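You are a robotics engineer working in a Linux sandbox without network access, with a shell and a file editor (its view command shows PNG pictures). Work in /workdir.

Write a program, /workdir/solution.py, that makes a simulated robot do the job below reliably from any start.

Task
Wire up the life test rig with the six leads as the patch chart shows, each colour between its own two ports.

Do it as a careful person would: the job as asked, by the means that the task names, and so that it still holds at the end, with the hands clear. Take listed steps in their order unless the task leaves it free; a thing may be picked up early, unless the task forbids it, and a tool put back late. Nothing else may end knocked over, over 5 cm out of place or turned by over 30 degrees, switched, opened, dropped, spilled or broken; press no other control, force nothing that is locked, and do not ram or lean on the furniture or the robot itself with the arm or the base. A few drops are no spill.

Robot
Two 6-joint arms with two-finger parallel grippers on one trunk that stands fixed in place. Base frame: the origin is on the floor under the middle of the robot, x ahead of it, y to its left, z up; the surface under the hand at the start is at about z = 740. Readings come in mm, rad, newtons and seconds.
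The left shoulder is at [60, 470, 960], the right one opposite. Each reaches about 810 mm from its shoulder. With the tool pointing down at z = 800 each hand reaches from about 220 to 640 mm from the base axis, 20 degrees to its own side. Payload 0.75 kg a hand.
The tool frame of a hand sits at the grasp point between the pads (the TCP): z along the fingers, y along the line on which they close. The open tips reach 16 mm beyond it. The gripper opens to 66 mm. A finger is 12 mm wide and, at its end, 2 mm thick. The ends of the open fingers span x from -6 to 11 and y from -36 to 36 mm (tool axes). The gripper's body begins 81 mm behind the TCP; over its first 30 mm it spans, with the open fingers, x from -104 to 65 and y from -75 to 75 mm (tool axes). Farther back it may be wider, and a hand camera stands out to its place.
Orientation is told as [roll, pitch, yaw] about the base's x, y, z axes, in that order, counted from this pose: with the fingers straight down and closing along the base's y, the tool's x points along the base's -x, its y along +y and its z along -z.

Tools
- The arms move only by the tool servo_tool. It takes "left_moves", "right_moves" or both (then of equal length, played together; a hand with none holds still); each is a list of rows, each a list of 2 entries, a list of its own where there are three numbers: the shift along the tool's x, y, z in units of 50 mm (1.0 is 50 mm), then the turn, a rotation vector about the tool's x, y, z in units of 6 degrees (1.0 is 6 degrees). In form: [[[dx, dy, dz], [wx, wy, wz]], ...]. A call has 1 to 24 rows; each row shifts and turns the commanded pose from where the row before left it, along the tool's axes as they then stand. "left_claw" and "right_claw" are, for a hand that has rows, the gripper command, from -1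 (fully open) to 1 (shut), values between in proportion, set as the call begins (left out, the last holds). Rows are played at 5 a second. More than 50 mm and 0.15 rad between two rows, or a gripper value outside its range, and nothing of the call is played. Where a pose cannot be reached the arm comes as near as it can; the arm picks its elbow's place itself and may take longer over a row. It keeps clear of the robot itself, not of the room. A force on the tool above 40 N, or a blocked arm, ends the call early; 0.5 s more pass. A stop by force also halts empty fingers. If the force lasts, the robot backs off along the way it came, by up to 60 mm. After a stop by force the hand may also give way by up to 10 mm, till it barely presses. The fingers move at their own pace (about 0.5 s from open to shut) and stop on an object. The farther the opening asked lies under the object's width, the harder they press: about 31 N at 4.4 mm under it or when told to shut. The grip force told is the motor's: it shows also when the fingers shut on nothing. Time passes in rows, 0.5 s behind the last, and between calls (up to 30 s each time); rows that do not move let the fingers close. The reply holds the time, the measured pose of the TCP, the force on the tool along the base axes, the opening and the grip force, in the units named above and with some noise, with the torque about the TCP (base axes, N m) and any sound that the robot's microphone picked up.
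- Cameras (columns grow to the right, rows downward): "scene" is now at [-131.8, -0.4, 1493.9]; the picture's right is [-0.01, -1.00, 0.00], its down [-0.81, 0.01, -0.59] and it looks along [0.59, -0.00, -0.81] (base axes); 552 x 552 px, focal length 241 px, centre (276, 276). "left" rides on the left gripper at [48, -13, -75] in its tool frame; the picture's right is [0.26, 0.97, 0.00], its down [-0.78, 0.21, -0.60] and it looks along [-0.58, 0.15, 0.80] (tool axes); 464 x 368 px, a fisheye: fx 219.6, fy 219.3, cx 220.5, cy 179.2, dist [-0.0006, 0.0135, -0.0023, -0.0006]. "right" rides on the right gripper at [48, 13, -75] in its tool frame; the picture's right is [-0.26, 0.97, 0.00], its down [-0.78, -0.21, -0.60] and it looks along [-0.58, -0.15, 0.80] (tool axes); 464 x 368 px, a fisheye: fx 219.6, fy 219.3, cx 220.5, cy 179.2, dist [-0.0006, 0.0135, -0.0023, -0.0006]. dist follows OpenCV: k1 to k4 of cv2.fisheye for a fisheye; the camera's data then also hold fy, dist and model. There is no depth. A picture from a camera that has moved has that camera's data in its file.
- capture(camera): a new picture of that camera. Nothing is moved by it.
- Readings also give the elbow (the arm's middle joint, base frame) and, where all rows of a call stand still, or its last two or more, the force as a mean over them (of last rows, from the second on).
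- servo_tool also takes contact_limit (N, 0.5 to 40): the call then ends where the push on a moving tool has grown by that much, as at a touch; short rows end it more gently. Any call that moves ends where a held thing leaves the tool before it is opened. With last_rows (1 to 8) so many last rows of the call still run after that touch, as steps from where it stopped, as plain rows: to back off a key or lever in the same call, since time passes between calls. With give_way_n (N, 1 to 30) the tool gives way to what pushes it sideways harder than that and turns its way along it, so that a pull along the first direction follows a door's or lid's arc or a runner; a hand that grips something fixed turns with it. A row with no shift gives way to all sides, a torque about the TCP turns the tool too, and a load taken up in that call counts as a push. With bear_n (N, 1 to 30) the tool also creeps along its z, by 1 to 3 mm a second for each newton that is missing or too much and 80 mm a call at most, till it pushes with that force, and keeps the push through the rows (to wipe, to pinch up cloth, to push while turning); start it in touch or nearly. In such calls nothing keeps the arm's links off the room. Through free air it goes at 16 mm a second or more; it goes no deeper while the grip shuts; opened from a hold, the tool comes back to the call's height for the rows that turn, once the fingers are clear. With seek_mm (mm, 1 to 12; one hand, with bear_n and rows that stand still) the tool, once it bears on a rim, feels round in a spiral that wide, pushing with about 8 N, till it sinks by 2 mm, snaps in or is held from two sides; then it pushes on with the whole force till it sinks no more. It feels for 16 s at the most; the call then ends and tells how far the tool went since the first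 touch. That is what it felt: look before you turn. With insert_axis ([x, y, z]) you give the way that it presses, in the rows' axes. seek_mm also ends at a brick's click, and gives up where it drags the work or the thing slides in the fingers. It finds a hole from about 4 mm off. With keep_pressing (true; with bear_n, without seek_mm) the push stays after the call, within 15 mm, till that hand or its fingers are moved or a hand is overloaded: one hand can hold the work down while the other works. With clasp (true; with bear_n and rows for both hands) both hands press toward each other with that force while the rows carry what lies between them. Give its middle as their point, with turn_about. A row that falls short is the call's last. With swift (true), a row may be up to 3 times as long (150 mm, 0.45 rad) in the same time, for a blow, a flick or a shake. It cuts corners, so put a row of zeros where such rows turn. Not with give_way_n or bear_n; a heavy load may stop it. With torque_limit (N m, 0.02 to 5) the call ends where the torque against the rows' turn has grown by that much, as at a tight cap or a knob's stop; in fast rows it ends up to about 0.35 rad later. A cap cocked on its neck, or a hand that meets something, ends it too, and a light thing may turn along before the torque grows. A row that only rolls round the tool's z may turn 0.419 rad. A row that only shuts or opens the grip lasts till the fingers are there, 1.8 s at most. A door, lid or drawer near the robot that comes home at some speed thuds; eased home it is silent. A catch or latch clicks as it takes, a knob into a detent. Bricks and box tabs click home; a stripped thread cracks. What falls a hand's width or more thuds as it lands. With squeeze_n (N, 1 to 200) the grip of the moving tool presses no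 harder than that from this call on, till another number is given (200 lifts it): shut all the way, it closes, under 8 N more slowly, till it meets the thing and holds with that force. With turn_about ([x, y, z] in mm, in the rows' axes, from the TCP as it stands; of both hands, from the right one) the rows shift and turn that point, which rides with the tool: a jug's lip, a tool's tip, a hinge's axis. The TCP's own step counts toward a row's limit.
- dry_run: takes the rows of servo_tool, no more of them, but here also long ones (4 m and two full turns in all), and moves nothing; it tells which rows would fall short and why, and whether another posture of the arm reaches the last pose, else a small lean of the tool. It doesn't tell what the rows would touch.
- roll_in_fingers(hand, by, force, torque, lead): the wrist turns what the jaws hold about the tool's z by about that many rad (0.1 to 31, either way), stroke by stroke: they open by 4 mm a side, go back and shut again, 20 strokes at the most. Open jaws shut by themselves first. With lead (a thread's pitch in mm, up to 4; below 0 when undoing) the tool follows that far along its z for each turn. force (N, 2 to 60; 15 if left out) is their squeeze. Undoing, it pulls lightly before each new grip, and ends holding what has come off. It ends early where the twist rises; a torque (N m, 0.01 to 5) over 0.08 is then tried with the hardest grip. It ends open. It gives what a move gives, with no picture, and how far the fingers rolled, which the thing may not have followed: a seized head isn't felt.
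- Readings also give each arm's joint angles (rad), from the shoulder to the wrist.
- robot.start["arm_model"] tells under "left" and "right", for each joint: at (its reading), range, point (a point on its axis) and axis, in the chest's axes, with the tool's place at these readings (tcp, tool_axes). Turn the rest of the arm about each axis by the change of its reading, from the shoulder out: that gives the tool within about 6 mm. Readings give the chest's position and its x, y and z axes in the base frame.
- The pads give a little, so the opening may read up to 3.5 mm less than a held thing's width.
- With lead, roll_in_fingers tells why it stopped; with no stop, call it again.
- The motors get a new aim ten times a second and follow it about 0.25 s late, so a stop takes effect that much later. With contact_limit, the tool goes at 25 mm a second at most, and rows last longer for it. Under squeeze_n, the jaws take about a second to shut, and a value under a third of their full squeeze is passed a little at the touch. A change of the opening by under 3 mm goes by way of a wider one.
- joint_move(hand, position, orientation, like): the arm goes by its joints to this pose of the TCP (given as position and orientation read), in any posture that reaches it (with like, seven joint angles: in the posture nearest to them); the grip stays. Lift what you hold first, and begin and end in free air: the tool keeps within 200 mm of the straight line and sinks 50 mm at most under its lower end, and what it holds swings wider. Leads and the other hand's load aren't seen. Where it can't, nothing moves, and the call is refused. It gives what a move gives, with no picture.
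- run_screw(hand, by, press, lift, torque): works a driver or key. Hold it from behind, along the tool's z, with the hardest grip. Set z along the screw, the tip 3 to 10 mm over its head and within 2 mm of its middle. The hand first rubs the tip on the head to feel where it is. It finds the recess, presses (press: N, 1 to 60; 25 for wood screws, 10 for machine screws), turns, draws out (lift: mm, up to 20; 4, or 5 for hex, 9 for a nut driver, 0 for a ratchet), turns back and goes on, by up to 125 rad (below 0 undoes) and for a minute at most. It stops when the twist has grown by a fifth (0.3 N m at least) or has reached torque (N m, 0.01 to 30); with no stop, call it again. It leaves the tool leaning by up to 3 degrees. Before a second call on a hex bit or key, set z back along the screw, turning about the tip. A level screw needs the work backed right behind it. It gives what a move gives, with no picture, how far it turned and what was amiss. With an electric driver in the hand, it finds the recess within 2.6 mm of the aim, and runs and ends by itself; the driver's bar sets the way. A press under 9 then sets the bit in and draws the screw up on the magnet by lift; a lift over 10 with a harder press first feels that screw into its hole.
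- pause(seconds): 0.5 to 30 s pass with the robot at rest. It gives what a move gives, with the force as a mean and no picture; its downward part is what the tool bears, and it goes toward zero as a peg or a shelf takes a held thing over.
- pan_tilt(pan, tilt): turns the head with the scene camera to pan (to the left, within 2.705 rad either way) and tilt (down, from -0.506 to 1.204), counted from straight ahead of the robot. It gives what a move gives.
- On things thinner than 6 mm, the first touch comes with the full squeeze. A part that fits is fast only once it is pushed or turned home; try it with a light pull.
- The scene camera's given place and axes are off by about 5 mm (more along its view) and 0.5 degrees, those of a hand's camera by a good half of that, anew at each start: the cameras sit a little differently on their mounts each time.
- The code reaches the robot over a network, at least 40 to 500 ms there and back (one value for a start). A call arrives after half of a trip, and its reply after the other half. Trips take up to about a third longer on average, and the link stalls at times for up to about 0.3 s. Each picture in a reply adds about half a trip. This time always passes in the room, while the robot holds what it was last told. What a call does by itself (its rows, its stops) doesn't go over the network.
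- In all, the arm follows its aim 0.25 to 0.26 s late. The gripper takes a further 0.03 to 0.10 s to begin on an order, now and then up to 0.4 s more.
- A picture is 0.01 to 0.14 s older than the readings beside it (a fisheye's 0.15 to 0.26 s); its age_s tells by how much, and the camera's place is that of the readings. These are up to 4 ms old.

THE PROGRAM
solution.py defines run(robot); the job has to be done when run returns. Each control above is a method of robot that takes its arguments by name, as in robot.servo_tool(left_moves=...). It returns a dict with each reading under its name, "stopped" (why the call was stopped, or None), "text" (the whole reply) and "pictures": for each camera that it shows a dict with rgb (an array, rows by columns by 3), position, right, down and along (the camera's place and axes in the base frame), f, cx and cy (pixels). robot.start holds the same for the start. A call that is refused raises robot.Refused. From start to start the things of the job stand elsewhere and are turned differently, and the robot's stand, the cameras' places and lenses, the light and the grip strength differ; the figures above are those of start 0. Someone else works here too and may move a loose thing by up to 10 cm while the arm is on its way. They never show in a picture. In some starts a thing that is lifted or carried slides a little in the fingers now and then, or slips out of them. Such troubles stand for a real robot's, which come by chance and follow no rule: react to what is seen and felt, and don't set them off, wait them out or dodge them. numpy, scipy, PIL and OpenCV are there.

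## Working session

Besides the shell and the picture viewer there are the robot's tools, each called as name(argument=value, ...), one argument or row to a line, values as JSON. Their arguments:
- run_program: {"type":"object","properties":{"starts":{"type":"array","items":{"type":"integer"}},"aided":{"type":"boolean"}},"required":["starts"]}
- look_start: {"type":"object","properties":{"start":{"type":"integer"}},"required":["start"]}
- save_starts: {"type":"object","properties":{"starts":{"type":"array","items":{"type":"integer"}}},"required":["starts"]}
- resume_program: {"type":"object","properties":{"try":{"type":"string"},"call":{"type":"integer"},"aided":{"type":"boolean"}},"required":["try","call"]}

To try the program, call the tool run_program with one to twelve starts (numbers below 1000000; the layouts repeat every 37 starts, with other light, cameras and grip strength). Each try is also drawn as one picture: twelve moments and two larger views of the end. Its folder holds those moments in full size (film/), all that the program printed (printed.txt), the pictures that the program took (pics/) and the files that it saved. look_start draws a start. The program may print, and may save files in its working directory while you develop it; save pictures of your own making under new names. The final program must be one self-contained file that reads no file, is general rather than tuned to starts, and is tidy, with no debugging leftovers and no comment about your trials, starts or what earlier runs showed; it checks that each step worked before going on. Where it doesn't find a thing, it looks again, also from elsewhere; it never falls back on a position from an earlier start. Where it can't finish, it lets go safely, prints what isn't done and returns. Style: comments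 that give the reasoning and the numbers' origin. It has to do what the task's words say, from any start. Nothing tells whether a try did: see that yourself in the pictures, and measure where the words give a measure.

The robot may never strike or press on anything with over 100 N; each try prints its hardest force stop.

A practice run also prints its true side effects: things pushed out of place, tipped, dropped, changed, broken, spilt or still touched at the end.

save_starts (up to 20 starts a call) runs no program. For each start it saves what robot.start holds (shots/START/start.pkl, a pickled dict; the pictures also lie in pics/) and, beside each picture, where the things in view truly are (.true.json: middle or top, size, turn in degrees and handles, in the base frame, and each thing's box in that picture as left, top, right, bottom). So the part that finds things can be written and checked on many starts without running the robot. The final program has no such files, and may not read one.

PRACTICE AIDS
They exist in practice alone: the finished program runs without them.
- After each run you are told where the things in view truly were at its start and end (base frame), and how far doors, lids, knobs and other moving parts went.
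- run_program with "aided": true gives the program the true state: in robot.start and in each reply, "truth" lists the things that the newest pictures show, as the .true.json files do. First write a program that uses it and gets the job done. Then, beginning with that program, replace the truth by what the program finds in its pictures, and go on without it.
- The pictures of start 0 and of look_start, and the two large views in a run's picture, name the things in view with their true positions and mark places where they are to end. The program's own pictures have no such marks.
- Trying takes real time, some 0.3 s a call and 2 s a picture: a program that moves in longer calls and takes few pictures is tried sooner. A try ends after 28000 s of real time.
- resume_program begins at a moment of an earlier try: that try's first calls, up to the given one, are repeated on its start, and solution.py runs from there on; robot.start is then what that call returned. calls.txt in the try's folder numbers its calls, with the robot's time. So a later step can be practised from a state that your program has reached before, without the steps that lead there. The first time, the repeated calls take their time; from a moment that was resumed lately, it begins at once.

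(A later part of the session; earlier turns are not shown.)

```bash
cd /workdir; ls; wc -l src/*.py dev.py exp_pick.py sheet.py; cat src/a_geom.py src/b_arm.py
```

```text
__pycache__
ba.pkl
ba.py
ba2.py
boxes.pkl
crop.py
dev.py
errm.py
exp_pick.py
kin.py
lib0.py
mk0.py
mk1.py
mk3.py
pics
runs
sheet.py
shots
solution.py
src
start0
stiff.py
stiff2.py
t_box.py
t_col.py
t_fin.py
t_plug.py
tpl0.pkl
tpl1.pkl
tpl2.pkl
tpl3.pkl
tpl4.pkl
trk.pkl
trk.py
v
zoom.py
  146 src/a_geom.py
  186 src/b_arm.py
  184 src/c_box.py
   40 src/d_survey.py
   97 src/e_plug.py
   33 dev.py
   35 exp_pick.py
   27 sheet.py
  748 total
import base64
import itertools

import cv2
import numpy as np
from scipy import ndimage
from scipy.optimize import least_squares, linear_sum_assignment
from scipy.spatial import ConvexHull
from scipy.spatial.transform import Rotation

# ---------------------------------------------------------------------------
# Geometry. Lengths are in mm and angles in rad, in the base frame.
# ---------------------------------------------------------------------------
rad = np.radians
norm = np.linalg.norm
UP = np.array([0.0, 0.0, 1.0])
TABLE = 740.0  # height of the bench top


def rot_x(a):
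    return np.array([[1, 0, 0], [0, np.cos(a), -np.sin(a)], [0, np.sin(a), np.cos(a)]])


def rot_y(a):
    return np.array([[np.cos(a), 0, np.sin(a)], [0, 1, 0], [-np.sin(a), 0, np.cos(a)]])


def rot_z(a):
    return np.array([[np.cos(a), -np.sin(a), 0], [np.sin(a), np.cos(a), 0], [0, 0, 1]])


def rot_of(vector):
    return cv2.Rodrigues(np.array(vector, float))[0]


def vector_of(rotation):
    return Rotation.from_matrix(rotation).as_rotvec()


def wrap(a):
    return (a + np.pi) % (2 * np.pi) - np.pi


def unit(v):
    return v / (norm(v, axis=-1, keepdims=True) + 1e-12)


def heading(a):
    return np.array([np.cos(a), np.sin(a), 0.0])


def bearing(v):
    return np.arctan2(v[1], v[0])


def tool_axes(yaw, pitch=0.0, roll=0.0):
    """The tool's axes, as columns, for an orientation as the robot tells it."""
    return rot_z(yaw) @ rot_y(pitch) @ rot_x(roll) @ np.diag([-1.0, 1.0, -1.0])


class View:
    """A picture with its lens, seen from a pose (axes: right, down, along)."""

    def __init__(self, picture, position=None, axes=None):
        self.picture = picture
        self.rgb = picture["rgb"]
        if position is None:
            position = picture["position"]
            u, _, vt = np.linalg.svd(np.array([picture[k] for k in ("right", "down", "along")]).T)
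            axes = u @ vt
        self.position, self.axes = np.array(position, float), axes
        self.focal = np.array([picture["f"], picture.get("fy", picture["f"])])
        self.centre = np.array([picture["cx"], picture["cy"]])
        self.dist = picture["dist"] if picture.get("model") == "fisheye" else None

    def moved(self, change):
        """The same picture from a pose shifted by change[:3] and turned by change[3:]."""
        return View(self.picture, self.position + change[:3], rot_of(change[3:]) @ self.axes)

    def stretch(self, angle):
        a, k = angle * angle, self.dist
        return 1 + a * (k[0] + a * (k[1] + a * (k[2] + a * k[3])))

    def pixels(self, points):
        v = (np.asarray(points, float) - self.position) @ self.axes
        if self.dist is None:
            return self.centre + self.focal * v[..., :2] / np.maximum(v[..., 2:], 1e-3)
        r = np.hypot(v[..., :1], v[..., 1:2]) + 1e-9
        angle = np.minimum(np.arctan2(r, v[..., 2:]), 1.7)
        return self.centre + self.focal * v[..., :2] * (angle * self.stretch(angle) / r)

    def rays(self, pixels):
        p = (np.asarray(pixels, float) - self.centre) / self.focal
        if self.dist is None:
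            return unit(np.concatenate([p, np.ones_like(p[..., :1])], -1)) @ self.axes.T
        r = np.hypot(p[..., :1], p[..., 1:]) + 1e-9
        angle = r
        for _ in range(4):
            angle = r / self.stretch(angle)
        return np.concatenate([p * np.sin(angle) / r, np.cos(angle)], -1) @ self.axes.T

    def on_level(self, pixels, z):
        """Where the pixels' rays meet the level plane at height z."""
        d = self.rays(pixels)
        return self.position + d * (z - self.position[2]) / np.minimum(d[..., 2:], -1e-3)

    def shows(self, pixels, margin=0):
        """Which pixels lie in the picture; a fisheye's image circle ends 1.1 rad off its axis."""
        size = np.array(self.rgb.shape[1::-1])
        ok = np.all((pixels >= margin) & (pixels <= size - 1 - margin), -1)
        if self.dist is not None:
            ok &= norm(pixels - self.centre, axis=-1) < 1.1 * self.focal[0] - margin
        return ok

    def sample(self, image, points):
        """Values of an image at a two-dimensional array of points in space."""
        uv = self.pixels(points).astype(np.float32)
        return cv2.remap(image, uv, None, cv2.INTER_LINEAR, borderMode=cv2.BORDER_REPLICATE)

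    def grey(self):
        return self.rgb.astype(np.float32).mean(2)


class Solid:
    """A convex thing, given by its corners."""

    def __init__(self, corners):
        self.planes = np.unique(ConvexHull(corners).equations.round(6), axis=0)

    def heights(self, points):
        return np.asarray(points) @ self.planes[:, :3].T + self.planes[:, 3]

    def gap(self, points):
        """How far points lie outside, at least."""
        return self.heights(points).max(-1)

    def hides(self, eye, points):
        start, end = self.heights(eye), self.heights(points)
        crossing = start / np.where(np.abs(start - end) < 1e-9, 1e-9, start - end)
        enters = np.where(start > 0, np.where(end > 0, 2, crossing), 0).max(-1)
        leaves = np.where((start <= 0) & (end > 0), crossing, 1).min(-1)
        return enters < leaves


def corners(xs, ys, zs):
    return np.array(list(itertools.product(xs, ys, zs)), float)
# ---------------------------------------------------------------------------
# The arms: turn, shoulder, elbow, then a roll-pitch-roll wrist. Link lengths
# and ranges are those of robot.start["arm_model"].
# ---------------------------------------------------------------------------
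UPPER_ARM, FOREARM, HAND = 305.9, 300.0, 199.7
CRANK = np.arctan2(60, 300)  # the elbow sits 60 mm off the upper arm's line
# The elbow is straight at 0.2 rad; near there its friction reads as a force that stops the arm.
LOWEST = np.array([-3.0, -1.75, 0.55, -3.0, -1.75, -2.95])
HIGHEST = np.array([3.0, 1.15, 3.0, 3.0, 2.1, 2.95])
# How far a joint's aim runs ahead of it when it turns backward and forward (friction and sag).
LEAD = np.array([[-3, -45, -10, -6, -6, -6], [3, -3, 2, 6, 6, 6]]) / 1000
# Spread of what the readings get wrong: six joint zeros, the shoulder's place, and the camera's
# place and turn on its mount.
ARM_SPREAD = np.r_[0.01, 0.02, 0.03, 0.08, 0.05, 0.05, [3.0] * 3, [3.0] * 3, [0.007] * 3]


def chain(q):
    """The TCP (from the shoulder), the tool's axes, and each joint's place and axis."""
    turn = rot_z(q[0])
    elbow = turn @ rot_y(q[1] + CRANK)[:, 2] * UPPER_ARM
    fore = turn @ rot_y(q[1] + q[2])
    wrist = elbow + fore[:, 2] * FOREARM
    rolled = fore @ rot_z(q[3])
    axes = rolled @ rot_y(q[4]) @ rot_z(q[5])
    places = np.array([np.zeros(3), np.zeros(3), elbow, wrist, wrist, wrist])
    spins = np.array([UP, turn[:, 1], turn[:, 1], fore[:, 2], rolled[:, 1], axes[:, 2]])
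    return wrist + axes[:, 2] * HAND, axes, places, spins


def postures(tcp, axes):
    """Both sets of joint angles that give a tool pose (from the shoulder); none if out of reach."""
    wrist = tcp - axes[:, 2] * HAND
    r = norm(wrist)
    if not 60 < r < UPPER_ARM + FOREARM - 1:
        return []
    lift = np.arccos((UPPER_ARM ** 2 + r * r - FOREARM ** 2) / (2 * UPPER_ARM * r))
    bend = np.arccos((r * r - UPPER_ARM ** 2 - FOREARM ** 2) / (2 * UPPER_ARM * FOREARM))
    q = [bearing(wrist), np.arccos(wrist[2] / r) - lift - CRANK, bend + CRANK]
    m = (rot_z(q[0]) @ rot_y(q[1] + q[2])).T @ axes
    roll, pitch, spin = bearing(m[:, 2]), np.arccos(np.clip(m[2, 2], -1, 1)), np.arctan2(m[2, 1], -m[2, 0])
    return [np.r_[q, roll, pitch, spin], np.r_[q, wrap(roll + np.pi), -pitch, wrap(spin + np.pi)]]


def in_range(q):
    return bool(np.all((q >= LOWEST) & (q <= HIGHEST)))


class Link:
    """The robot, with its newest readings."""

    def __init__(self, robot):
        self.robot, self.readings = robot, robot.start

    def call(self, name, **arguments):
        reply = getattr(self.robot, name)(**arguments)
        if "left_position" in reply:
            self.readings = reply
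        return reply

    def capture(self, camera):
        return self.call("capture", camera=camera)["pictures"][camera]


class Arm:
    """One arm. Joint angles are as read; poses are true ones, corrected by `error`."""

    def __init__(self, link, side):
        self.link, self.side = link, side
        self.sign = 1 if side == "right" else -1
        self.shoulder = np.add(link.readings["chest position"], link.readings["arm_model"][side]["point"][1])
        self.error = np.zeros(len(ARM_SPREAD))
        self.lead = LEAD.copy()
        self.update()
        self.aim = self.q.copy()

    def reading(self, name):
        return self.link.readings[f"{self.side}_{name}"]

    def update(self):
        """Take the joint angles from the readings, sharpened by the steadier reading of the pose."""
        j = self.reading("joint angles")
        q = np.array([self.sign * j[0], j[1], j[3], self.sign * j[4], j[5], self.sign * j[6]])
        roll, pitch, yaw = self.reading("orientation")
        tcp, axes, places, spins = chain(q)
        jac = np.c_[np.cross(spins, tcp - places), HAND * spins].T
        miss = np.r_[self.reading("position") - self.shoulder - tcp, HAND * vector_of(tool_axes(yaw, pitch, roll) @ axes.T)]
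        self.q = q + np.linalg.solve(jac.T @ jac + 50 ** 2 * np.eye(6), jac.T @ miss)

    def pose(self, q=None, error=None):
        error = self.error if error is None else error
        tcp, axes = chain((self.q if q is None else q) + error[:6])[:2]
        return self.shoulder + error[6:9] + tcp, axes

    def point(self, local, q=None):
        tcp, axes = self.pose(q)
        return tcp + np.asarray(local) @ axes.T

    def view(self, picture, q=None, error=None):
        """A picture of this hand's camera, from where the camera truly was."""
        q, error = self.q if q is None else q, self.error if error is None else error
        told, (told_tcp, told_axes), (tcp, axes) = View(picture), chain(q)[:2], self.pose(q, error)
        mount = (told.position - self.shoulder - told_tcp) @ told_axes + error[9:12]
        return View(picture, tcp + axes @ mount, axes @ rot_of(error[12:]) @ told_axes.T @ told.axes)

    def look(self):
        # A picture can be 0.26 s older than the readings, so the arm must have come to rest.
        self.play([self.aim])
        return self.view(self.link.capture(self.side))

    def joints_for(self, tcp, axes):
        """Joint angles for a tool pose, with the forearm rolled least; None if there are none."""
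        found = [q - self.error[:6] for q in postures(tcp - self.shoulder - self.error[6:9], axes)]
        return min((q for q in found if in_range(q)), key=lambda q: abs(q[3]), default=None)

    def bring(self, q, local, place, along=None, toward=None, ease=(1, 1, 1, 0, 0, 0)):
        """Change q little, so that a point of the tool gets to a place, and its line `along` points
        `toward`. `ease` tells how freely each joint may take part. Near the stretched wrist, where
        the plugs go in, this stays tame while a full pose would spin the forearm."""
        q, ease = np.array(q, float), np.array(ease, float)
        for _ in range(12):
            tcp, axes, places, spins = chain(q + self.error[:6])
            point = tcp + axes @ local
            jac, miss = np.cross(spins, point - places).T, place - self.shoulder - self.error[6:9] - point
            if along is not None:
                jac = np.r_[jac, 100 * np.cross(spins, axes @ along).T]
                miss = np.r_[miss, 100 * (toward - axes @ along)]
            jac = jac * ease
            step = ease * np.linalg.solve(jac.T @ jac + 9 * np.eye(6), jac.T @ miss)
            q += step * min(1, 0.3 / (np.abs(step).max() + 1e-9))
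            if np.abs(step).max() < 1e-4:
                break
        return q

    def way(self, start, goal, step=30.0):
        """Joint angles from start to goal: the wrist turns evenly while the TCP goes straight."""
        a, b = self.pose(start)[0], self.pose(goal)[0]
        count = int(max(norm(b - a) / step, norm(goal - start) / 0.14)) + 1
        while True:
            way = [self.bring(start + (goal - start) * t, np.zeros(3), a + (b - a) * t) for t in np.arange(1, count) / count]
            way = [q if q[2] > LOWEST[2] - 0.1 else start + (goal - start) * (i + 1) / count for i, q in enumerate(way)]
            rows = np.array(self.rows([start] + way + [goal]))
            # A row may shift by 1 unit (50 mm) and turn by 1.43 units (0.15 rad).
            if np.all(norm(rows, axis=2) < [0.95, 1.35]):
                return way + [goal]
            count += 1 + count // 5

    @staticmethod
    def rows(way):
        poses = [chain(q)[:2] for q in way]
        return [[list((p1 - p0) @ r0 / 50), list(vector_of(r0.T @ r1) / rad(6))]
                for (p0, r0), (p1, r1) in zip(poses, poses[1:])]

    def play(self, way, opening=None, **options):
        """Aim at these joint angles in turn. Gives why the arm was stopped, or None."""
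        if opening is not None:
            options[self.side + "_claw"] = 1 - opening / 33
        for first in range(0, len(way), 24):
            part = list(way[first:first + 24])
            stopped = self.link.call("servo_tool", **{self.side + "_moves": self.rows([self.aim] + part)}, **options)["stopped"]
            self.update()
            self.aim = self.q.copy() if stopped else part[-1]
            if stopped:
                return stopped
        return None

    def jump(self, q):
        """Go by the robot's own joint_move. Rows count from the commanded pose, which the robot
        does not tell; after this move it is known."""
        tcp, axes = chain(q)[:2]
        yaw, pitch, roll = Rotation.from_matrix(axes @ tool_axes(0)).as_euler("ZYX")
        stopped = self.link.call("joint_move", hand=self.side, position=list(self.shoulder + tcp), orientation=[roll, pitch, yaw],
                                 like=[self.sign * q[0], q[1], 0.0, q[2], self.sign * q[3], q[4], self.sign * q[5]])["stopped"]
        self.update()
        self.aim = self.q.copy() if stopped else q

    def move(self, goal, step=30.0, **options):
        """Go to these joint angles, each joint aimed beyond its goal by what friction holds back."""
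        change = goal - self.q
        side, joints = (change > 0).astype(int), np.arange(6)
        moving = np.abs(change) > 0.0006
        aim = np.where(moving, goal + self.lead[side, joints], self.aim)
        stopped = self.play(self.way(self.aim, aim, step), **options)
        if not stopped:
            seen = np.clip(self.aim - self.q, LEAD[side, joints] - 0.015, LEAD[side, joints] + 0.015)
            self.lead[side[moving], joints[moving]] = seen[moving]
        return stopped
```

```bash
cd /workdir; cat src/c_box.py src/d_survey.py src/e_plug.py
```

```text
class Box:
    """One of the three units. Its own axes: x to the back, y to the left, origin mid-panel."""

    def __init__(self, name, size, pitch, row, ports, ink):
        self.name, self.size, self.ink = name, np.array(size, float), ink
        middle = (len(ports) - 1) / 2
        self.ports = {p: np.array([row, (middle - i) * pitch, 0.0]) for i, p in enumerate(ports)}
        self.pose = np.zeros(3)  # x, y and yaw
        # A mark is a word, a port or a display: letters under 2.5 mm apart run together.
        words = cv2.dilate((ink > 0.5).astype(np.uint8), np.ones((1, int(2.5 * INK_SCALE)), np.uint8))
        self.marks = []
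        for x, y, w, h, _ in cv2.connectedComponentsWithStats(words)[2][1:]:
            centre = (np.array(ink.shape) / 2 - [y + h / 2, x + w / 2]) / INK_SCALE
            self.marks.append((np.r_[centre, 0.0], np.array([h + 5 * INK_SCALE, w + 2.5 * INK_SCALE, 0]) / 2 / INK_SCALE))

    @property
    def top(self):
        return TABLE + self.size[2]

    def to_base(self, points, pose=None):
        x, y, yaw = self.pose if pose is None else pose
        return np.asarray(points) @ rot_z(yaw).T + [x, y, self.top]

    def to_own(self, points):
        return (np.asarray(points) - [*self.pose[:2], self.top]) @ rot_z(self.pose[2])

    def port(self, name):
        return self.to_base(self.ports[name])

    def distance(self, points):
        """How far points lie outside the box's outline, seen from above (negative inside)."""
        over = np.abs(self.to_own(points)[..., :2]) - self.size[:2] / 2
        return norm(np.maximum(over, 0), axis=-1) + np.minimum(over.max(-1), 0)

    def ink_at(self, own):
        place = (np.array(self.ink.shape) - 1) / 2 - own[..., :2] * INK_SCALE
        return cv2.remap(self.ink, place[..., ::-1].astype(np.float32), None, cv2.INTER_LINEAR)


def vertex(a, b, c):
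    return float(np.clip((a - c) / (2 * (a - 2 * b + c) - 1e-9), -0.5, 0.5))


def peak_of(score, y, x):
    """The place of a local maximum, to a fraction of a pixel."""
    return np.array([x + vertex(*score[y, x - 1:x + 2]), y + vertex(*score[y - 1:y + 2, x])])


RING = np.array([[a, b, 0] for a in (-1, 0, 1) for b in (-1, 0, 1) if a or b], float)


def match_marks(view, boxes, reach, keep=1):
    """Look for each mark within `reach` pixels of where this view should show it.

    Gives (box, the mark's place on it, pixel, correlation), for up to `keep` places a mark.
    A mark that a finger, a lead or a plug covers correlates badly and drops out.
    """
    border = reach + 2
    grey = cv2.copyMakeBorder(cv2.GaussianBlur(view.grey(), (0, 0), 0.6), *[border] * 4, cv2.BORDER_REPLICATE)
    found = []
    for box in boxes:
        if view.position[2] < box.top + 15:
            continue
        for centre, half in box.marks:
            outline = view.pixels(box.to_base(centre + RING * half))
            if not view.shows(outline, 1).all() or min(cv2.minAreaRect(outline.astype(np.float32))[1]) < 4.5:
                continue
            (x0, y0), (x1, y1) = np.floor(outline.min(0)).astype(int), np.ceil(outline.max(0)).astype(int) + 1
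            fine = 2 if (x1 - x0) * (y1 - y0) > 900 else 4
            grid = np.meshgrid(*[(np.arange(a * fine, b * fine) + 0.5) / fine - 0.5 for a, b in ((x0, x1), (y0, y1))])
            own = box.to_own(view.on_level(np.stack(grid, -1), box.top))
            inside = np.all(np.abs(own - centre)[..., :2] < half[:2], -1).astype(np.float32)
            patch, mask = (cv2.resize(a, (x1 - x0, y1 - y0), interpolation=cv2.INTER_AREA)
                           for a in (box.ink_at(own) * inside, inside))
            patch = 1 - cv2.GaussianBlur(patch, (0, 0), 0.85, borderType=cv2.BORDER_CONSTANT)
            area = grey[y0 + 1:y1 + 2 * border - 1, x0 + 1:x1 + 2 * border - 1]
            score = cv2.matchTemplate(area, patch, cv2.TM_CCOEFF_NORMED, mask=(mask > 0.7).astype(np.float32))
            score = np.nan_to_num(score, nan=0, posinf=0, neginf=0)
            tops = (score == cv2.dilate(score, np.ones((5, 5)))) & (score > 0.62) & (score < 1.001)
            places = sorted(np.argwhere(tops[1:-1, 1:-1]) + 1, key=lambda p: -score[p[0], p[1]])
            for y, x in places[:keep]:
                pixel = view.pixels(box.to_base(centre)) + peak_of(score, y, x) - (reach + 1)
                found.append((box, centre, pixel, float(score[y, x])))
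    return found


def pixel_error(correlation):
    """A clean match is good to a quarter pixel; a partly covered one to about one."""
    return 0.2 + 3.0 * (1 - np.asarray(correlation))


def solve(residuals, spread, start=None, rounds=8, scale=2.0):
    """Least squares with a Gaussian prior round zero, in which outliers count less and less.

    `residuals` gives one row per observation, in units of its error; `spread` holds the
    prior's standard deviations. Gives the solution and its covariance.
    """
    spread = np.asarray(spread, float)
    x = np.zeros(len(spread)) if start is None else np.array(start, float) / spread
    for k in range(rounds):
        r = residuals(x * spread)
        jac = np.stack([(residuals((x + 1e-3 * e) * spread) - r) / 1e-3 for e in np.eye(len(x))], -1)
        width = scale * max(1, 2 ** (rounds - 4 - k))
        weight = 1 / (1 + (r * r).mean(1) / width ** 2)
        info = np.einsum("n,nki,nkj->ij", weight, jac, jac) + np.eye(len(x))
        x = x - np.linalg.solve(info, np.einsum("n,nki,nk->i", weight, jac, r) + x)
    return x * spread, np.linalg.inv(info) * np.outer(spread, spread)


def common_turn(view, found, tolerance):
    """The turn of the camera that most matches agree on, tried from pairs of them."""
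    want = unit(np.array([b.to_base(c) for b, c, _, _ in found]) - view.position)
    seen = view.rays([f[2] for f in found])
    mark = np.unique(want.round(6), axis=0, return_inverse=True)[1].ravel()
    worth = np.array([f[3] for f in found]) - 0.5
    best, answer = 0, None
    pairs = np.argwhere(np.triu((np.abs(np.arccos(np.clip(want @ want.T, -1, 1)) - np.arccos(np.clip(seen @ seen.T, -1, 1)))
                                 < tolerance) & (want @ want.T < np.cos(0.12))))
    for pair in sorted(pairs, key=lambda p: -worth[p].sum())[:600]:
        u, _, vt = np.linalg.svd(want[pair].T @ seen[pair])
        turn = u @ np.diag([1, 1, np.linalg.det(u @ vt)]) @ vt
        fit = worth * np.maximum(0, 1 - (norm(seen @ turn.T - want, axis=1) / tolerance) ** 2)
        total = ndimage.maximum(fit, mark, np.unique(mark)).sum()
        if total > best and np.trace(turn) > 1 + 2 * np.cos(0.3):
            best, answer = total, (vector_of(turn), [f for f, w in zip(found, fit) if w > 0])
    return answer


def locate(view, boxes, shift, turn, trust=None):
    """Correct a view's pose by the print on the boxes.

    `shift` and `turn` tell how far off the pose may be. Gives the corrected view, the matches
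    that bear it out and the pose's covariance, or None. With `trust`, marks on other boxes than
    that one count less, because the boxes' places are known less well than their print.
    """
    spread = np.r_[[shift] * 3, [turn] * 3]
    reach = int(view.focal[0] * (2.5 * turn + 2 * shift / 120)) + 3
    found = match_marks(view, boxes, min(reach, 60), keep=3)
    agreed = common_turn(view, found, 0.02 + shift / 400) if len(found) > 2 else None
    if agreed is None:
        return None
    change, found = np.r_[0, 0, 0, agreed[0]], agreed[1]
    for reach in (7, 3, 2, 0):
        if len(found) < 3:
            return None
        points = np.array([b.to_base(c) for b, c, _, _ in found])
        pixels = np.array([f[2] for f in found])
        error = pixel_error([f[3] for f in found])[:, None]
        error = error + np.array([[0.4 * (trust is not None and f[0] is not trust)] for f in found])
        change, cov = solve(lambda c: (view.moved(c).pixels(points) - pixels) / error, spread, change)
        if reach:
            found = match_marks(view.moved(change), boxes, reach)
    view = view.moved(change)
    found = [f for f, miss in zip(found, norm(view.pixels(points) - pixels, axis=1)) if miss < 1.5]
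    return (view, found, cov) if len(found) >= 4 else None


def level_grid(centre, half, z, step):
    """Points of a level rectangle, laid out as a map: x up, y to the left."""
    xs, ys = (c + np.arange(h, -h - 1e-6, -step) for c, h in zip(centre, half))
    return np.stack(np.broadcast_arrays(xs[:, None], ys[None, :], float(z)), -1)


def spot_box(view, box, step=2.5):
    """Find a box's panel in a picture of the head camera. Gives the correlation and the pose."""
    grid = level_grid((520, 0), (330, 520), box.top, step)
    seen = np.log(view.sample(view.grey(), grid) + 10)
    # Only the print is compared, not the light that falls on it.
    seen = seen - cv2.GaussianBlur(seen, (0, 0), 12 / step)
    best = (-1.0, None)
    patch = level_grid((0, 0), [step * (box.size[1] / 2 // step + 12)] * 2, 0, step / 4)
    for yaw in np.arange(-0.6, 0.61, 0.03):
        own = patch @ rot_z(yaw)
        over = (np.abs(own[..., :2]) - box.size[:2] / 2).max(-1)
        # Ink gives back about a fifth of the panel's light, what lies round it about half; the
        # camera's pixels are about 4 mm wide there.
        light = np.where(over < 0, 1 - 0.8 * box.ink_at(own), 0.5).astype(np.float32)
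        light = np.log(cv2.GaussianBlur(light, (0, 0), 2.6 * 4 / step)[::4, ::4])
        light, mask = light - cv2.GaussianBlur(light, (0, 0), 12 / step), (over < 3)[::4, ::4].astype(np.float32)
        score = np.nan_to_num(cv2.matchTemplate(seen, light, cv2.TM_CCOEFF_NORMED, mask=mask), nan=0, posinf=0, neginf=0)
        y, x = np.unravel_index(score.argmax(), score.shape)
        if best[0] < score[y, x] < 1:
            best = (float(score[y, x]), np.r_[grid[y + len(light) // 2, x + len(light) // 2, :2], yaw])
    return best
class Survey:
    """The boxes' poses and both arms' errors, fitted together to the print seen by the hands."""

    def __init__(self, boxes, arms):
        self.boxes, self.arms, self.sights = boxes, arms, []
        self.first = np.array([b.pose for b in boxes])
        self.estimate = np.zeros(3 * len(boxes) + len(arms) * len(ARM_SPREAD))

    def add(self, arm, view, found):
        owners = np.array([self.boxes.index(f[0]) for f in found])
        own, pixels = np.array([f[1] for f in found]), np.array([f[2] for f in found])
        points = np.array([b.to_base(c) for b, c, _, _ in found])
        # Beyond the fitted errors a camera's pose scatters by about 1 mm and 0.3 degrees, which
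        # moves all marks of one picture together.
        scatter = np.stack([(view.moved(d).pixels(points) - view.pixels(points)).ravel()
                            for d in np.diag([1.0] * 3 + [0.005] * 3)], -1)
        cov = np.diag(np.repeat(pixel_error([f[3] for f in found]), 2) ** 2) + scatter @ scatter.T
        self.sights.append((arm, arm.q.copy(), view.picture, owners, own, pixels, np.linalg.inv(np.linalg.cholesky(cov))))

    def split(self, x):
        return self.first + x[:self.first.size].reshape(-1, 3), x[self.first.size:].reshape(len(self.arms), -1)

    def misses(self, x):
        poses, errors = self.split(x)
        rows = []
        for arm, q, picture, owners, own, pixels, whiten in self.sights:
            points = np.stack([b.to_base(own, p) for b, p in zip(self.boxes, poses)])[owners, np.arange(len(own))]
            seen = arm.view(picture, q, errors[self.arms.index(arm)]).pixels(points)
            rows.append((whiten @ (seen - pixels).ravel()).reshape(-1, 2))
        return np.concatenate(rows)

    def fit(self, rounds=8):
        # The head camera placed the boxes to about 10 mm and 3 degrees.
        spread = np.r_[np.tile([10, 10, 0.05], len(self.boxes)), np.tile(ARM_SPREAD, len(self.arms))]
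        self.estimate = solve(self.misses, spread, self.estimate, rounds)[0]
        poses, errors = self.split(self.estimate)
        for box, pose in zip(self.boxes, poses):
            box.pose = pose
        for arm, error in zip(self.arms, errors):
            arm.error = error
# ---------------------------------------------------------------------------
# Plugs lying about. Measured in close pictures: a pin of 14 x 4 mm, a body of
# 30 x 13 x 13 mm and a tail of 10 mm, on a cable 4 mm thick.
# ---------------------------------------------------------------------------
PIN, BODY, THICK = 14.0, 30.0, 13.0
# log(red / green) and log(blue / green) of each plastic against the mat. Shade leaves them alone.
HUES = {"red": (1.1, 0.0), "yellow": (0.3, -0.95), "blue": (-0.45, 0.75), "green": (-0.65, -0.3)}


class Plug:
    """A plug lying flat: the middle of its body and the direction of its pin."""

    def __init__(self, colour, place, angle, score):
        self.colour, self.place, self.angle, self.score = colour, np.array(place, float), angle, score

    @property
    def tip(self):
        return self.place + (BODY / 2 + PIN) * heading(self.angle)


def colour_evidence(rgb, seen, step, pixel):
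    """For each lead's colour, a map of how much a level view looks like it (0 to 1)."""
    light = np.log(rgb + 6)
    hue = light[..., [0, 2]] - light[..., 1:2]
    hue -= np.median(hue[seen], axis=0)
    maps = {}
    for colour, direction in HUES.items():
        size, (u, v) = norm(direction), unit(np.array(direction))
        maps[colour] = np.clip((hue @ [u, v] - 1.2 * np.abs(hue @ [-v, u]) - 0.04) / size, 0, 1)
    # White and black have no hue: they are lighter and darker than what lies round them.
    plain = np.clip(1.3 - 3 * np.max(list(maps.values()), axis=0), 0, 1)
    grey = light.mean(2)
    grey = np.where(seen, grey, np.median(grey[seen]))
    around = cv2.medianBlur((grey * 45).astype(np.uint8), 2 * int(22 / step) + 1) / 45
    maps["white"] = np.clip((grey - around - 0.05) / 0.75, 0, 1) * plain
    # The cameras' sharpening draws a dark line, two pixels wide, round light things.
    halo = cv2.dilate(cv2.GaussianBlur((grey - around).astype(np.float32), (0, 0), 2.5 / step), np.ones([2 * int(2.5 * pixel / step) + 1] * 2))
    maps["black"] = np.clip((around - grey - 0.05) / 0.6, 0, 1) * plain * np.clip(2.2 - 3 * halo, 0, 1)
    return {colour: (m * seen).astype(np.float32) for colour, m in maps.items()}


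def plug_pattern(angle, step, blur, colour):
    """Maps centred on a plug's body: its shape, the part that counts, and the room before its pin."""
    own = level_grid((0, 0), [step * (44 // step)] * 2, 0, step / 2) @ rot_z(angle)
    s, t = own[..., 0], np.abs(own[..., 1])
    behind = -s - BODY / 2
    shape = (np.abs(s) < BODY / 2) & (t < THICK / 2 + 0.5) | (behind > 0) & (t < np.maximum(4 - 0.15 * behind, 2))
    # The bright pin shows only among the white things.
    shape = shape + 0.5 * (colour == "white") * ((s > BODY / 2) & (s < BODY / 2 + PIN) & (t < 2))
    shape = cv2.GaussianBlur(shape.astype(np.float32), (0, 0), 2 * blur / step)
    maps = shape, (s > -40) & (s < 34) & (t < 13 + blur), (s > 28) & (s < 42) & (t < 5)
    return [m[::2, ::2].ravel().astype(np.float32) for m in maps]


def find_plugs(view, colour, centre, half, cover, level=TABLE):
    """The plugs of a colour that lie on a level, the likeliest first. `cover` hides parts of it."""
    z = level + THICK / 2
    pixel = norm(np.r_[centre[:2], z] - view.position) / view.focal[0]
    step = float(np.clip(0.7 * pixel, 1.0, 2.2))
    grid = level_grid(centre[:2], np.add(half, 44), z, step)
    seen = view.shows(view.pixels(grid), 2)
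    for solid in cover:
        seen &= ~solid.hides(view.position, grid)
    if seen.sum() < 1500:
        return []
    evidence = colour_evidence(view.sample(view.rgb, grid).astype(np.float32), seen, step, pixel)[colour]
    angles = np.arange(0, 2 * np.pi, rad(10))
    shape, mask, room = np.stack([plug_pattern(a, step, 0.5 + 0.55 * pixel, colour) for a in angles], -1)
    edge = int(44 // step)
    windows = [np.lib.stride_tricks.sliding_window_view(m, [2 * edge + 1] * 2) for m in (evidence, seen.astype(np.float32))]
    places = np.argwhere(cv2.GaussianBlur(evidence, (0, 0), 4 / step)[edge:-edge, edge:-edge] > 0.2)
    scores = np.zeros((len(angles), *evidence.shape), np.float32)
    for part in np.array_split(places, len(places) // 500 + 1):
        e, v = (w[part[:, 0], part[:, 1]].reshape(len(part), len(mask)) for w in windows)
        # Correlation over the seen part only. A match counts less if it is faint, if it is half
        # hidden, or if it goes on beyond the pin, as a cable or a crack does.
        count, sum_e, sum_s = v @ mask + 1, e @ mask, v @ (shape * mask)
        together = e @ (shape * mask) - sum_e * sum_s / count
        spread_e = np.maximum(e ** 2 @ mask - sum_e ** 2 / count, 0) + 0.002 * count
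        spread_s = np.maximum(v @ (shape ** 2 * mask) - sum_s ** 2 / count, 1)
        strength = np.maximum(together / spread_s, 1e-3)
        shown = np.minimum(sum_s / (shape * mask).sum(0), count / mask.sum(0) + 0.2)
        goes_on = e @ room / (v @ room + 1) / strength
        scores[:, part[:, 0] + edge, part[:, 1] + edge] = (
            together / np.sqrt(spread_e * spread_s) * np.minimum(strength / 0.45, 1) ** 0.5
            * np.minimum(shown + 0.1, 1) * np.clip(1.05 - 0.6 * goes_on, 0.7, 1)).T
    best, found = scores.max(0), []
    for y, x in np.argwhere((best == cv2.dilate(best, np.ones([2 * int(9 / step) + 1] * 2))) & (best > 0.45)):
        k = scores[:, y, x].argmax()
        around = scores[np.arange(k - 1, k + 2) % len(angles), y - 1:y + 2, x - 1:x + 2].max(axis=(1, 2))
        angle = angles[k] + rad(10) * vertex(*around)
        place = grid[0, 0] - step * np.r_[peak_of(best, y, x)[::-1], 0]
        found.append(Plug(colour, place, wrap(angle), float(best[y, x])))
    found.sort(key=lambda plug: -plug.score)
    # A weaker match that overlaps a plug is that plug's tail or pin.
    return [p for i, p in enumerate(found) if not any(
        np.all(np.abs((p.place - o.place) @ rot_z(o.angle))[:2] < [32, 10]) for o in found[:i])]
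```

```bash
cd /workdir; cat dev.py exp_pick.py sheet.py; cat solution.py
```

```text
import sys,time,pickle,glob,os
for f in ['a_geom','b_arm','c_box','d_survey','e_plug']:
    if f=='c_box': INK_SCALE=4
    exec(compile(open(f'/workdir/src/{f}.py').read(),f,'exec'))
np.set_printoptions(precision=2,suppress=True,linewidth=170)
PN={'sample':['EARTH','FEED','A','B','C'],'battery':['EARTH','POS','NEG'],'counter':['COM','1','2','3']}
def mk(f='/workdir/tpl4.pkl'):
    T=pickle.load(open(f,'rb')); B=[]
    for n,o in T.items():
        b=Box(n,[o['D'],o['W'],o['H']],o['pitch'],o['row'],PN[n],o['ink']); b.pose=o['pose'].copy(); B.append(b)
    return B
class DevLink(Link):
    def __init__(s,robot):
        super().__init__(robot); s.log=[]; s.pics=[]; s.tag=''; s.f=open('log.txt','w')
    def say(s,*a): print(*a,file=s.f,flush=True)
    def call(s,name,**k):
        r=super().call(name,**k); s.log.append((name,k,{a:b for a,b in r.items() if a!='pictures'}))
        if 'left_position' in r:
            ex=[l for l in r['text'].split('\n') if not l.startswith(('left_','right_','chest','head','clock','left joints','right joints','stops so'))]
            for h in('left','right'):
                if h+'_moves' in k or k.get('hand')==h:
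                    s.say(f"#{len(s.log)} [{r['clock']}] {h} n={len(k.get(h+'_moves',[]))}",{a:b for a,b in k.items() if 'moves' not in a and not isinstance(b,list)} or '',r[h+'_position'],'F',r[h+'_ft_force'],'op',r[h+'_opening'],r['stopped'] or '',ex or '')
        if name=='capture':
            p=dict(r['pictures'][k['camera']]); p['tag']=s.tag; p['cam']=k['camera']; p['truth']=r.get('truth'); p['state']={a:b for a,b in s.readings.items() if a not in('pictures','truth','text')}
            s.pics.append(p); s.say(f'#{len(s.log)} pic',len(s.pics)-1,k['camera'],s.tag)
        return r
    def dump(s): pickle.dump((s.log,s.pics),open('log.pkl','wb'))
    def __getstate__(s): return {}
def restore(robot,f):
    link=DevLink(robot); st=pickle.load(open(f,'rb'))
    if 'left_position' not in robot.start: link.readings=robot.pause(seconds=0.5)
    for a in st[:2]: a.link=link; a.update()
    return (link,)+tuple(st)
import sys; sys.path.insert(0,'/workdir')
from dev import *
def run(robot):
    link=DevLink(robot); L,R=Arm(link,'left'),Arm(link,'right'); B=mk(); S=Survey(B,[L,R]); say=link.say
    def go(A,p,axes,**k):
        q=A.joints_for(np.array(p,float),axes)
        if q is None: return say('skip',p)
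        A.move(q,**k); say('   err',A.pose()[0]-p,'q',A.q,'lead',(A.aim-A.q)*1000)
    try:
        for A,O in ((R,L),(L,R)):
            s=A.sign
            go(O,[250,400*s,980],tool_axes(0))
            for p,e in [([440,-80,890],[10,0]),([540,-140,880],[-15,50]),([580,-100,900],[-50,35]),([440,-70,880],[-50,50])]:
                go(A,[p[0],p[1] if s==1 else -p[1]-40,p[2]],tool_axes(rad(e[1])*s,rad(e[0])))
                r=locate(A.look(),B,8,0.08)
                if r: S.add(A,r[0],r[1]); S.fit()
                say(r and len(r[1]),A.error*np.where(ARM_SPREAD<1,57.3,1))
        go(R,[330,-330,930],tool_axes(1.0,-0.6))
        say([b.pose for b in B])
        c=np.array([331,330,746.5]); yaw=rad(-101.7+90)
        yaw=-0.2; d=-heading(yaw); ax=tool_axes(yaw,rad(37)); p=c-13*d; p[2]=756.4
        go(L,p+[0,0,140],ax,opening=33); go(L,p+[0,0,50],ax); link.tag='hover'; L.look()
        go(L,p+[0,0,12],ax); go(L,p+[0,0,6],ax); L.look()
        go(L,p+[0,0,-5],ax,step=4); link.tag='touch'; L.look(); L.lead=LEAD.copy()
        L.play([L.q+LEAD.mean(0)]); L.play([L.aim],opening=0); link.tag='grip'; V=L.look()
        tcp,axes=L.pose(); along=d@axes; tip=(c+27*d-tcp)@axes; say('tip',tip,'along',along,V.pixels(L.point(tip)))
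        go(L,p+[0,0,120],ax); link.tag='lift'; L.look()
        port=B[0].port('A'); b=bearing(port-L.shoulder)
        q=L.bring(L.joints_for(port+[0,0,150],tool_axes(b,rad(-53))),tip,port+[0,0,80],along,-UP,[1,1,1,0.1,1,1]); say(q)
        L.move(q)
        for h in (25,10,5):
            L.move(L.bring(L.q,tip,port+[0,0,h],along,-UP,[1,1,1,0.1,1,1])); link.tag=f'h{h}'; V=L.look()
            r=locate(V,B,1.5,0.01); say('h',h,'tip',L.point(tip)-port,'lead',(L.aim-L.q)*1000,r and (len(r[1]),r[0].position-V.position,np.degrees(vector_of(r[0].axes@V.axes.T)),np.sqrt(np.diag(r[2]))))
        pickle.dump((L,R,B,tip,along),open('state.pkl','wb'))
    finally: link.dump()
import sys,glob
from lib0 import *
def last(): return sorted(glob.glob('/workdir/runs/*'),key=lambda s:int(s.split('/')[-1].split('_')[0]))[-1]
def load(run=None):
    if run is None or run=='-': run=last()
    elif not run.startswith('/'): run=glob.glob(f'/workdir/runs/{int(run):03d}_*')[0]
    return pickle.load(open(run+'/log.pkl','rb'))
def sheet(ims,cols,f='v/a.png'):
    h=max(i.shape[0] for i in ims); w=max(i.shape[1] for i in ims); rows=(len(ims)+cols-1)//cols
    W=np.zeros((rows*h,cols*w,3),np.uint8)
    for k,i in enumerate(ims): W[k//cols*h:k//cols*h+i.shape[0],k%cols*w:k%cols*w+i.shape[1]]=i
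    save(f,W)
if __name__=='__main__':
    log,pics=load(sys.argv[1]); sc=float(sys.argv[2]); cols=int(sys.argv[3])
    idx=[]
    for a in sys.argv[4:]:
        idx+=list(range(*map(int,a.split(':')))) if ':' in a else [int(a)]
    ims=[]
    for i in idx:
        if i>=len(pics): break
        im=pics[i]['rgb']
        if pics[i]['cam']=='scene':
            c=project(pics[i],[450,0,780]).astype(int); im=cv2.resize(im[max(0,c[1]-110):max(0,c[1]-110)+184,max(0,c[0]-116):max(0,c[0]-116)+232],None,fx=2,fy=2,interpolation=cv2.INTER_CUBIC)
        else: im=im[::-1,::-1]
        im=cv2.resize(im,None,fx=sc,fy=sc,interpolation=cv2.INTER_CUBIC)
        cv2.putText(im,f"{i} {pics[i]['cam']} {pics[i]['tag']}",(5,18),0,0.55,(255,255,0),2); ims.append(im)
    sheet(ims,cols)
import sys; sys.path.insert(0,'/workdir')
from dev import *
def run(robot):
    link=DevLink(robot); L,R=Arm(link,'left'),Arm(link,'right')
    try:
        for A in (L,R): A.jump(A.joints_for(np.array([290,-500*A.sign,1020.]),tool_axes(0)))
        link.call('pan_tilt',pan=0,tilt=0.94); link.call('pause',seconds=0.5); link.capture('scene')
    finally: link.dump()
```

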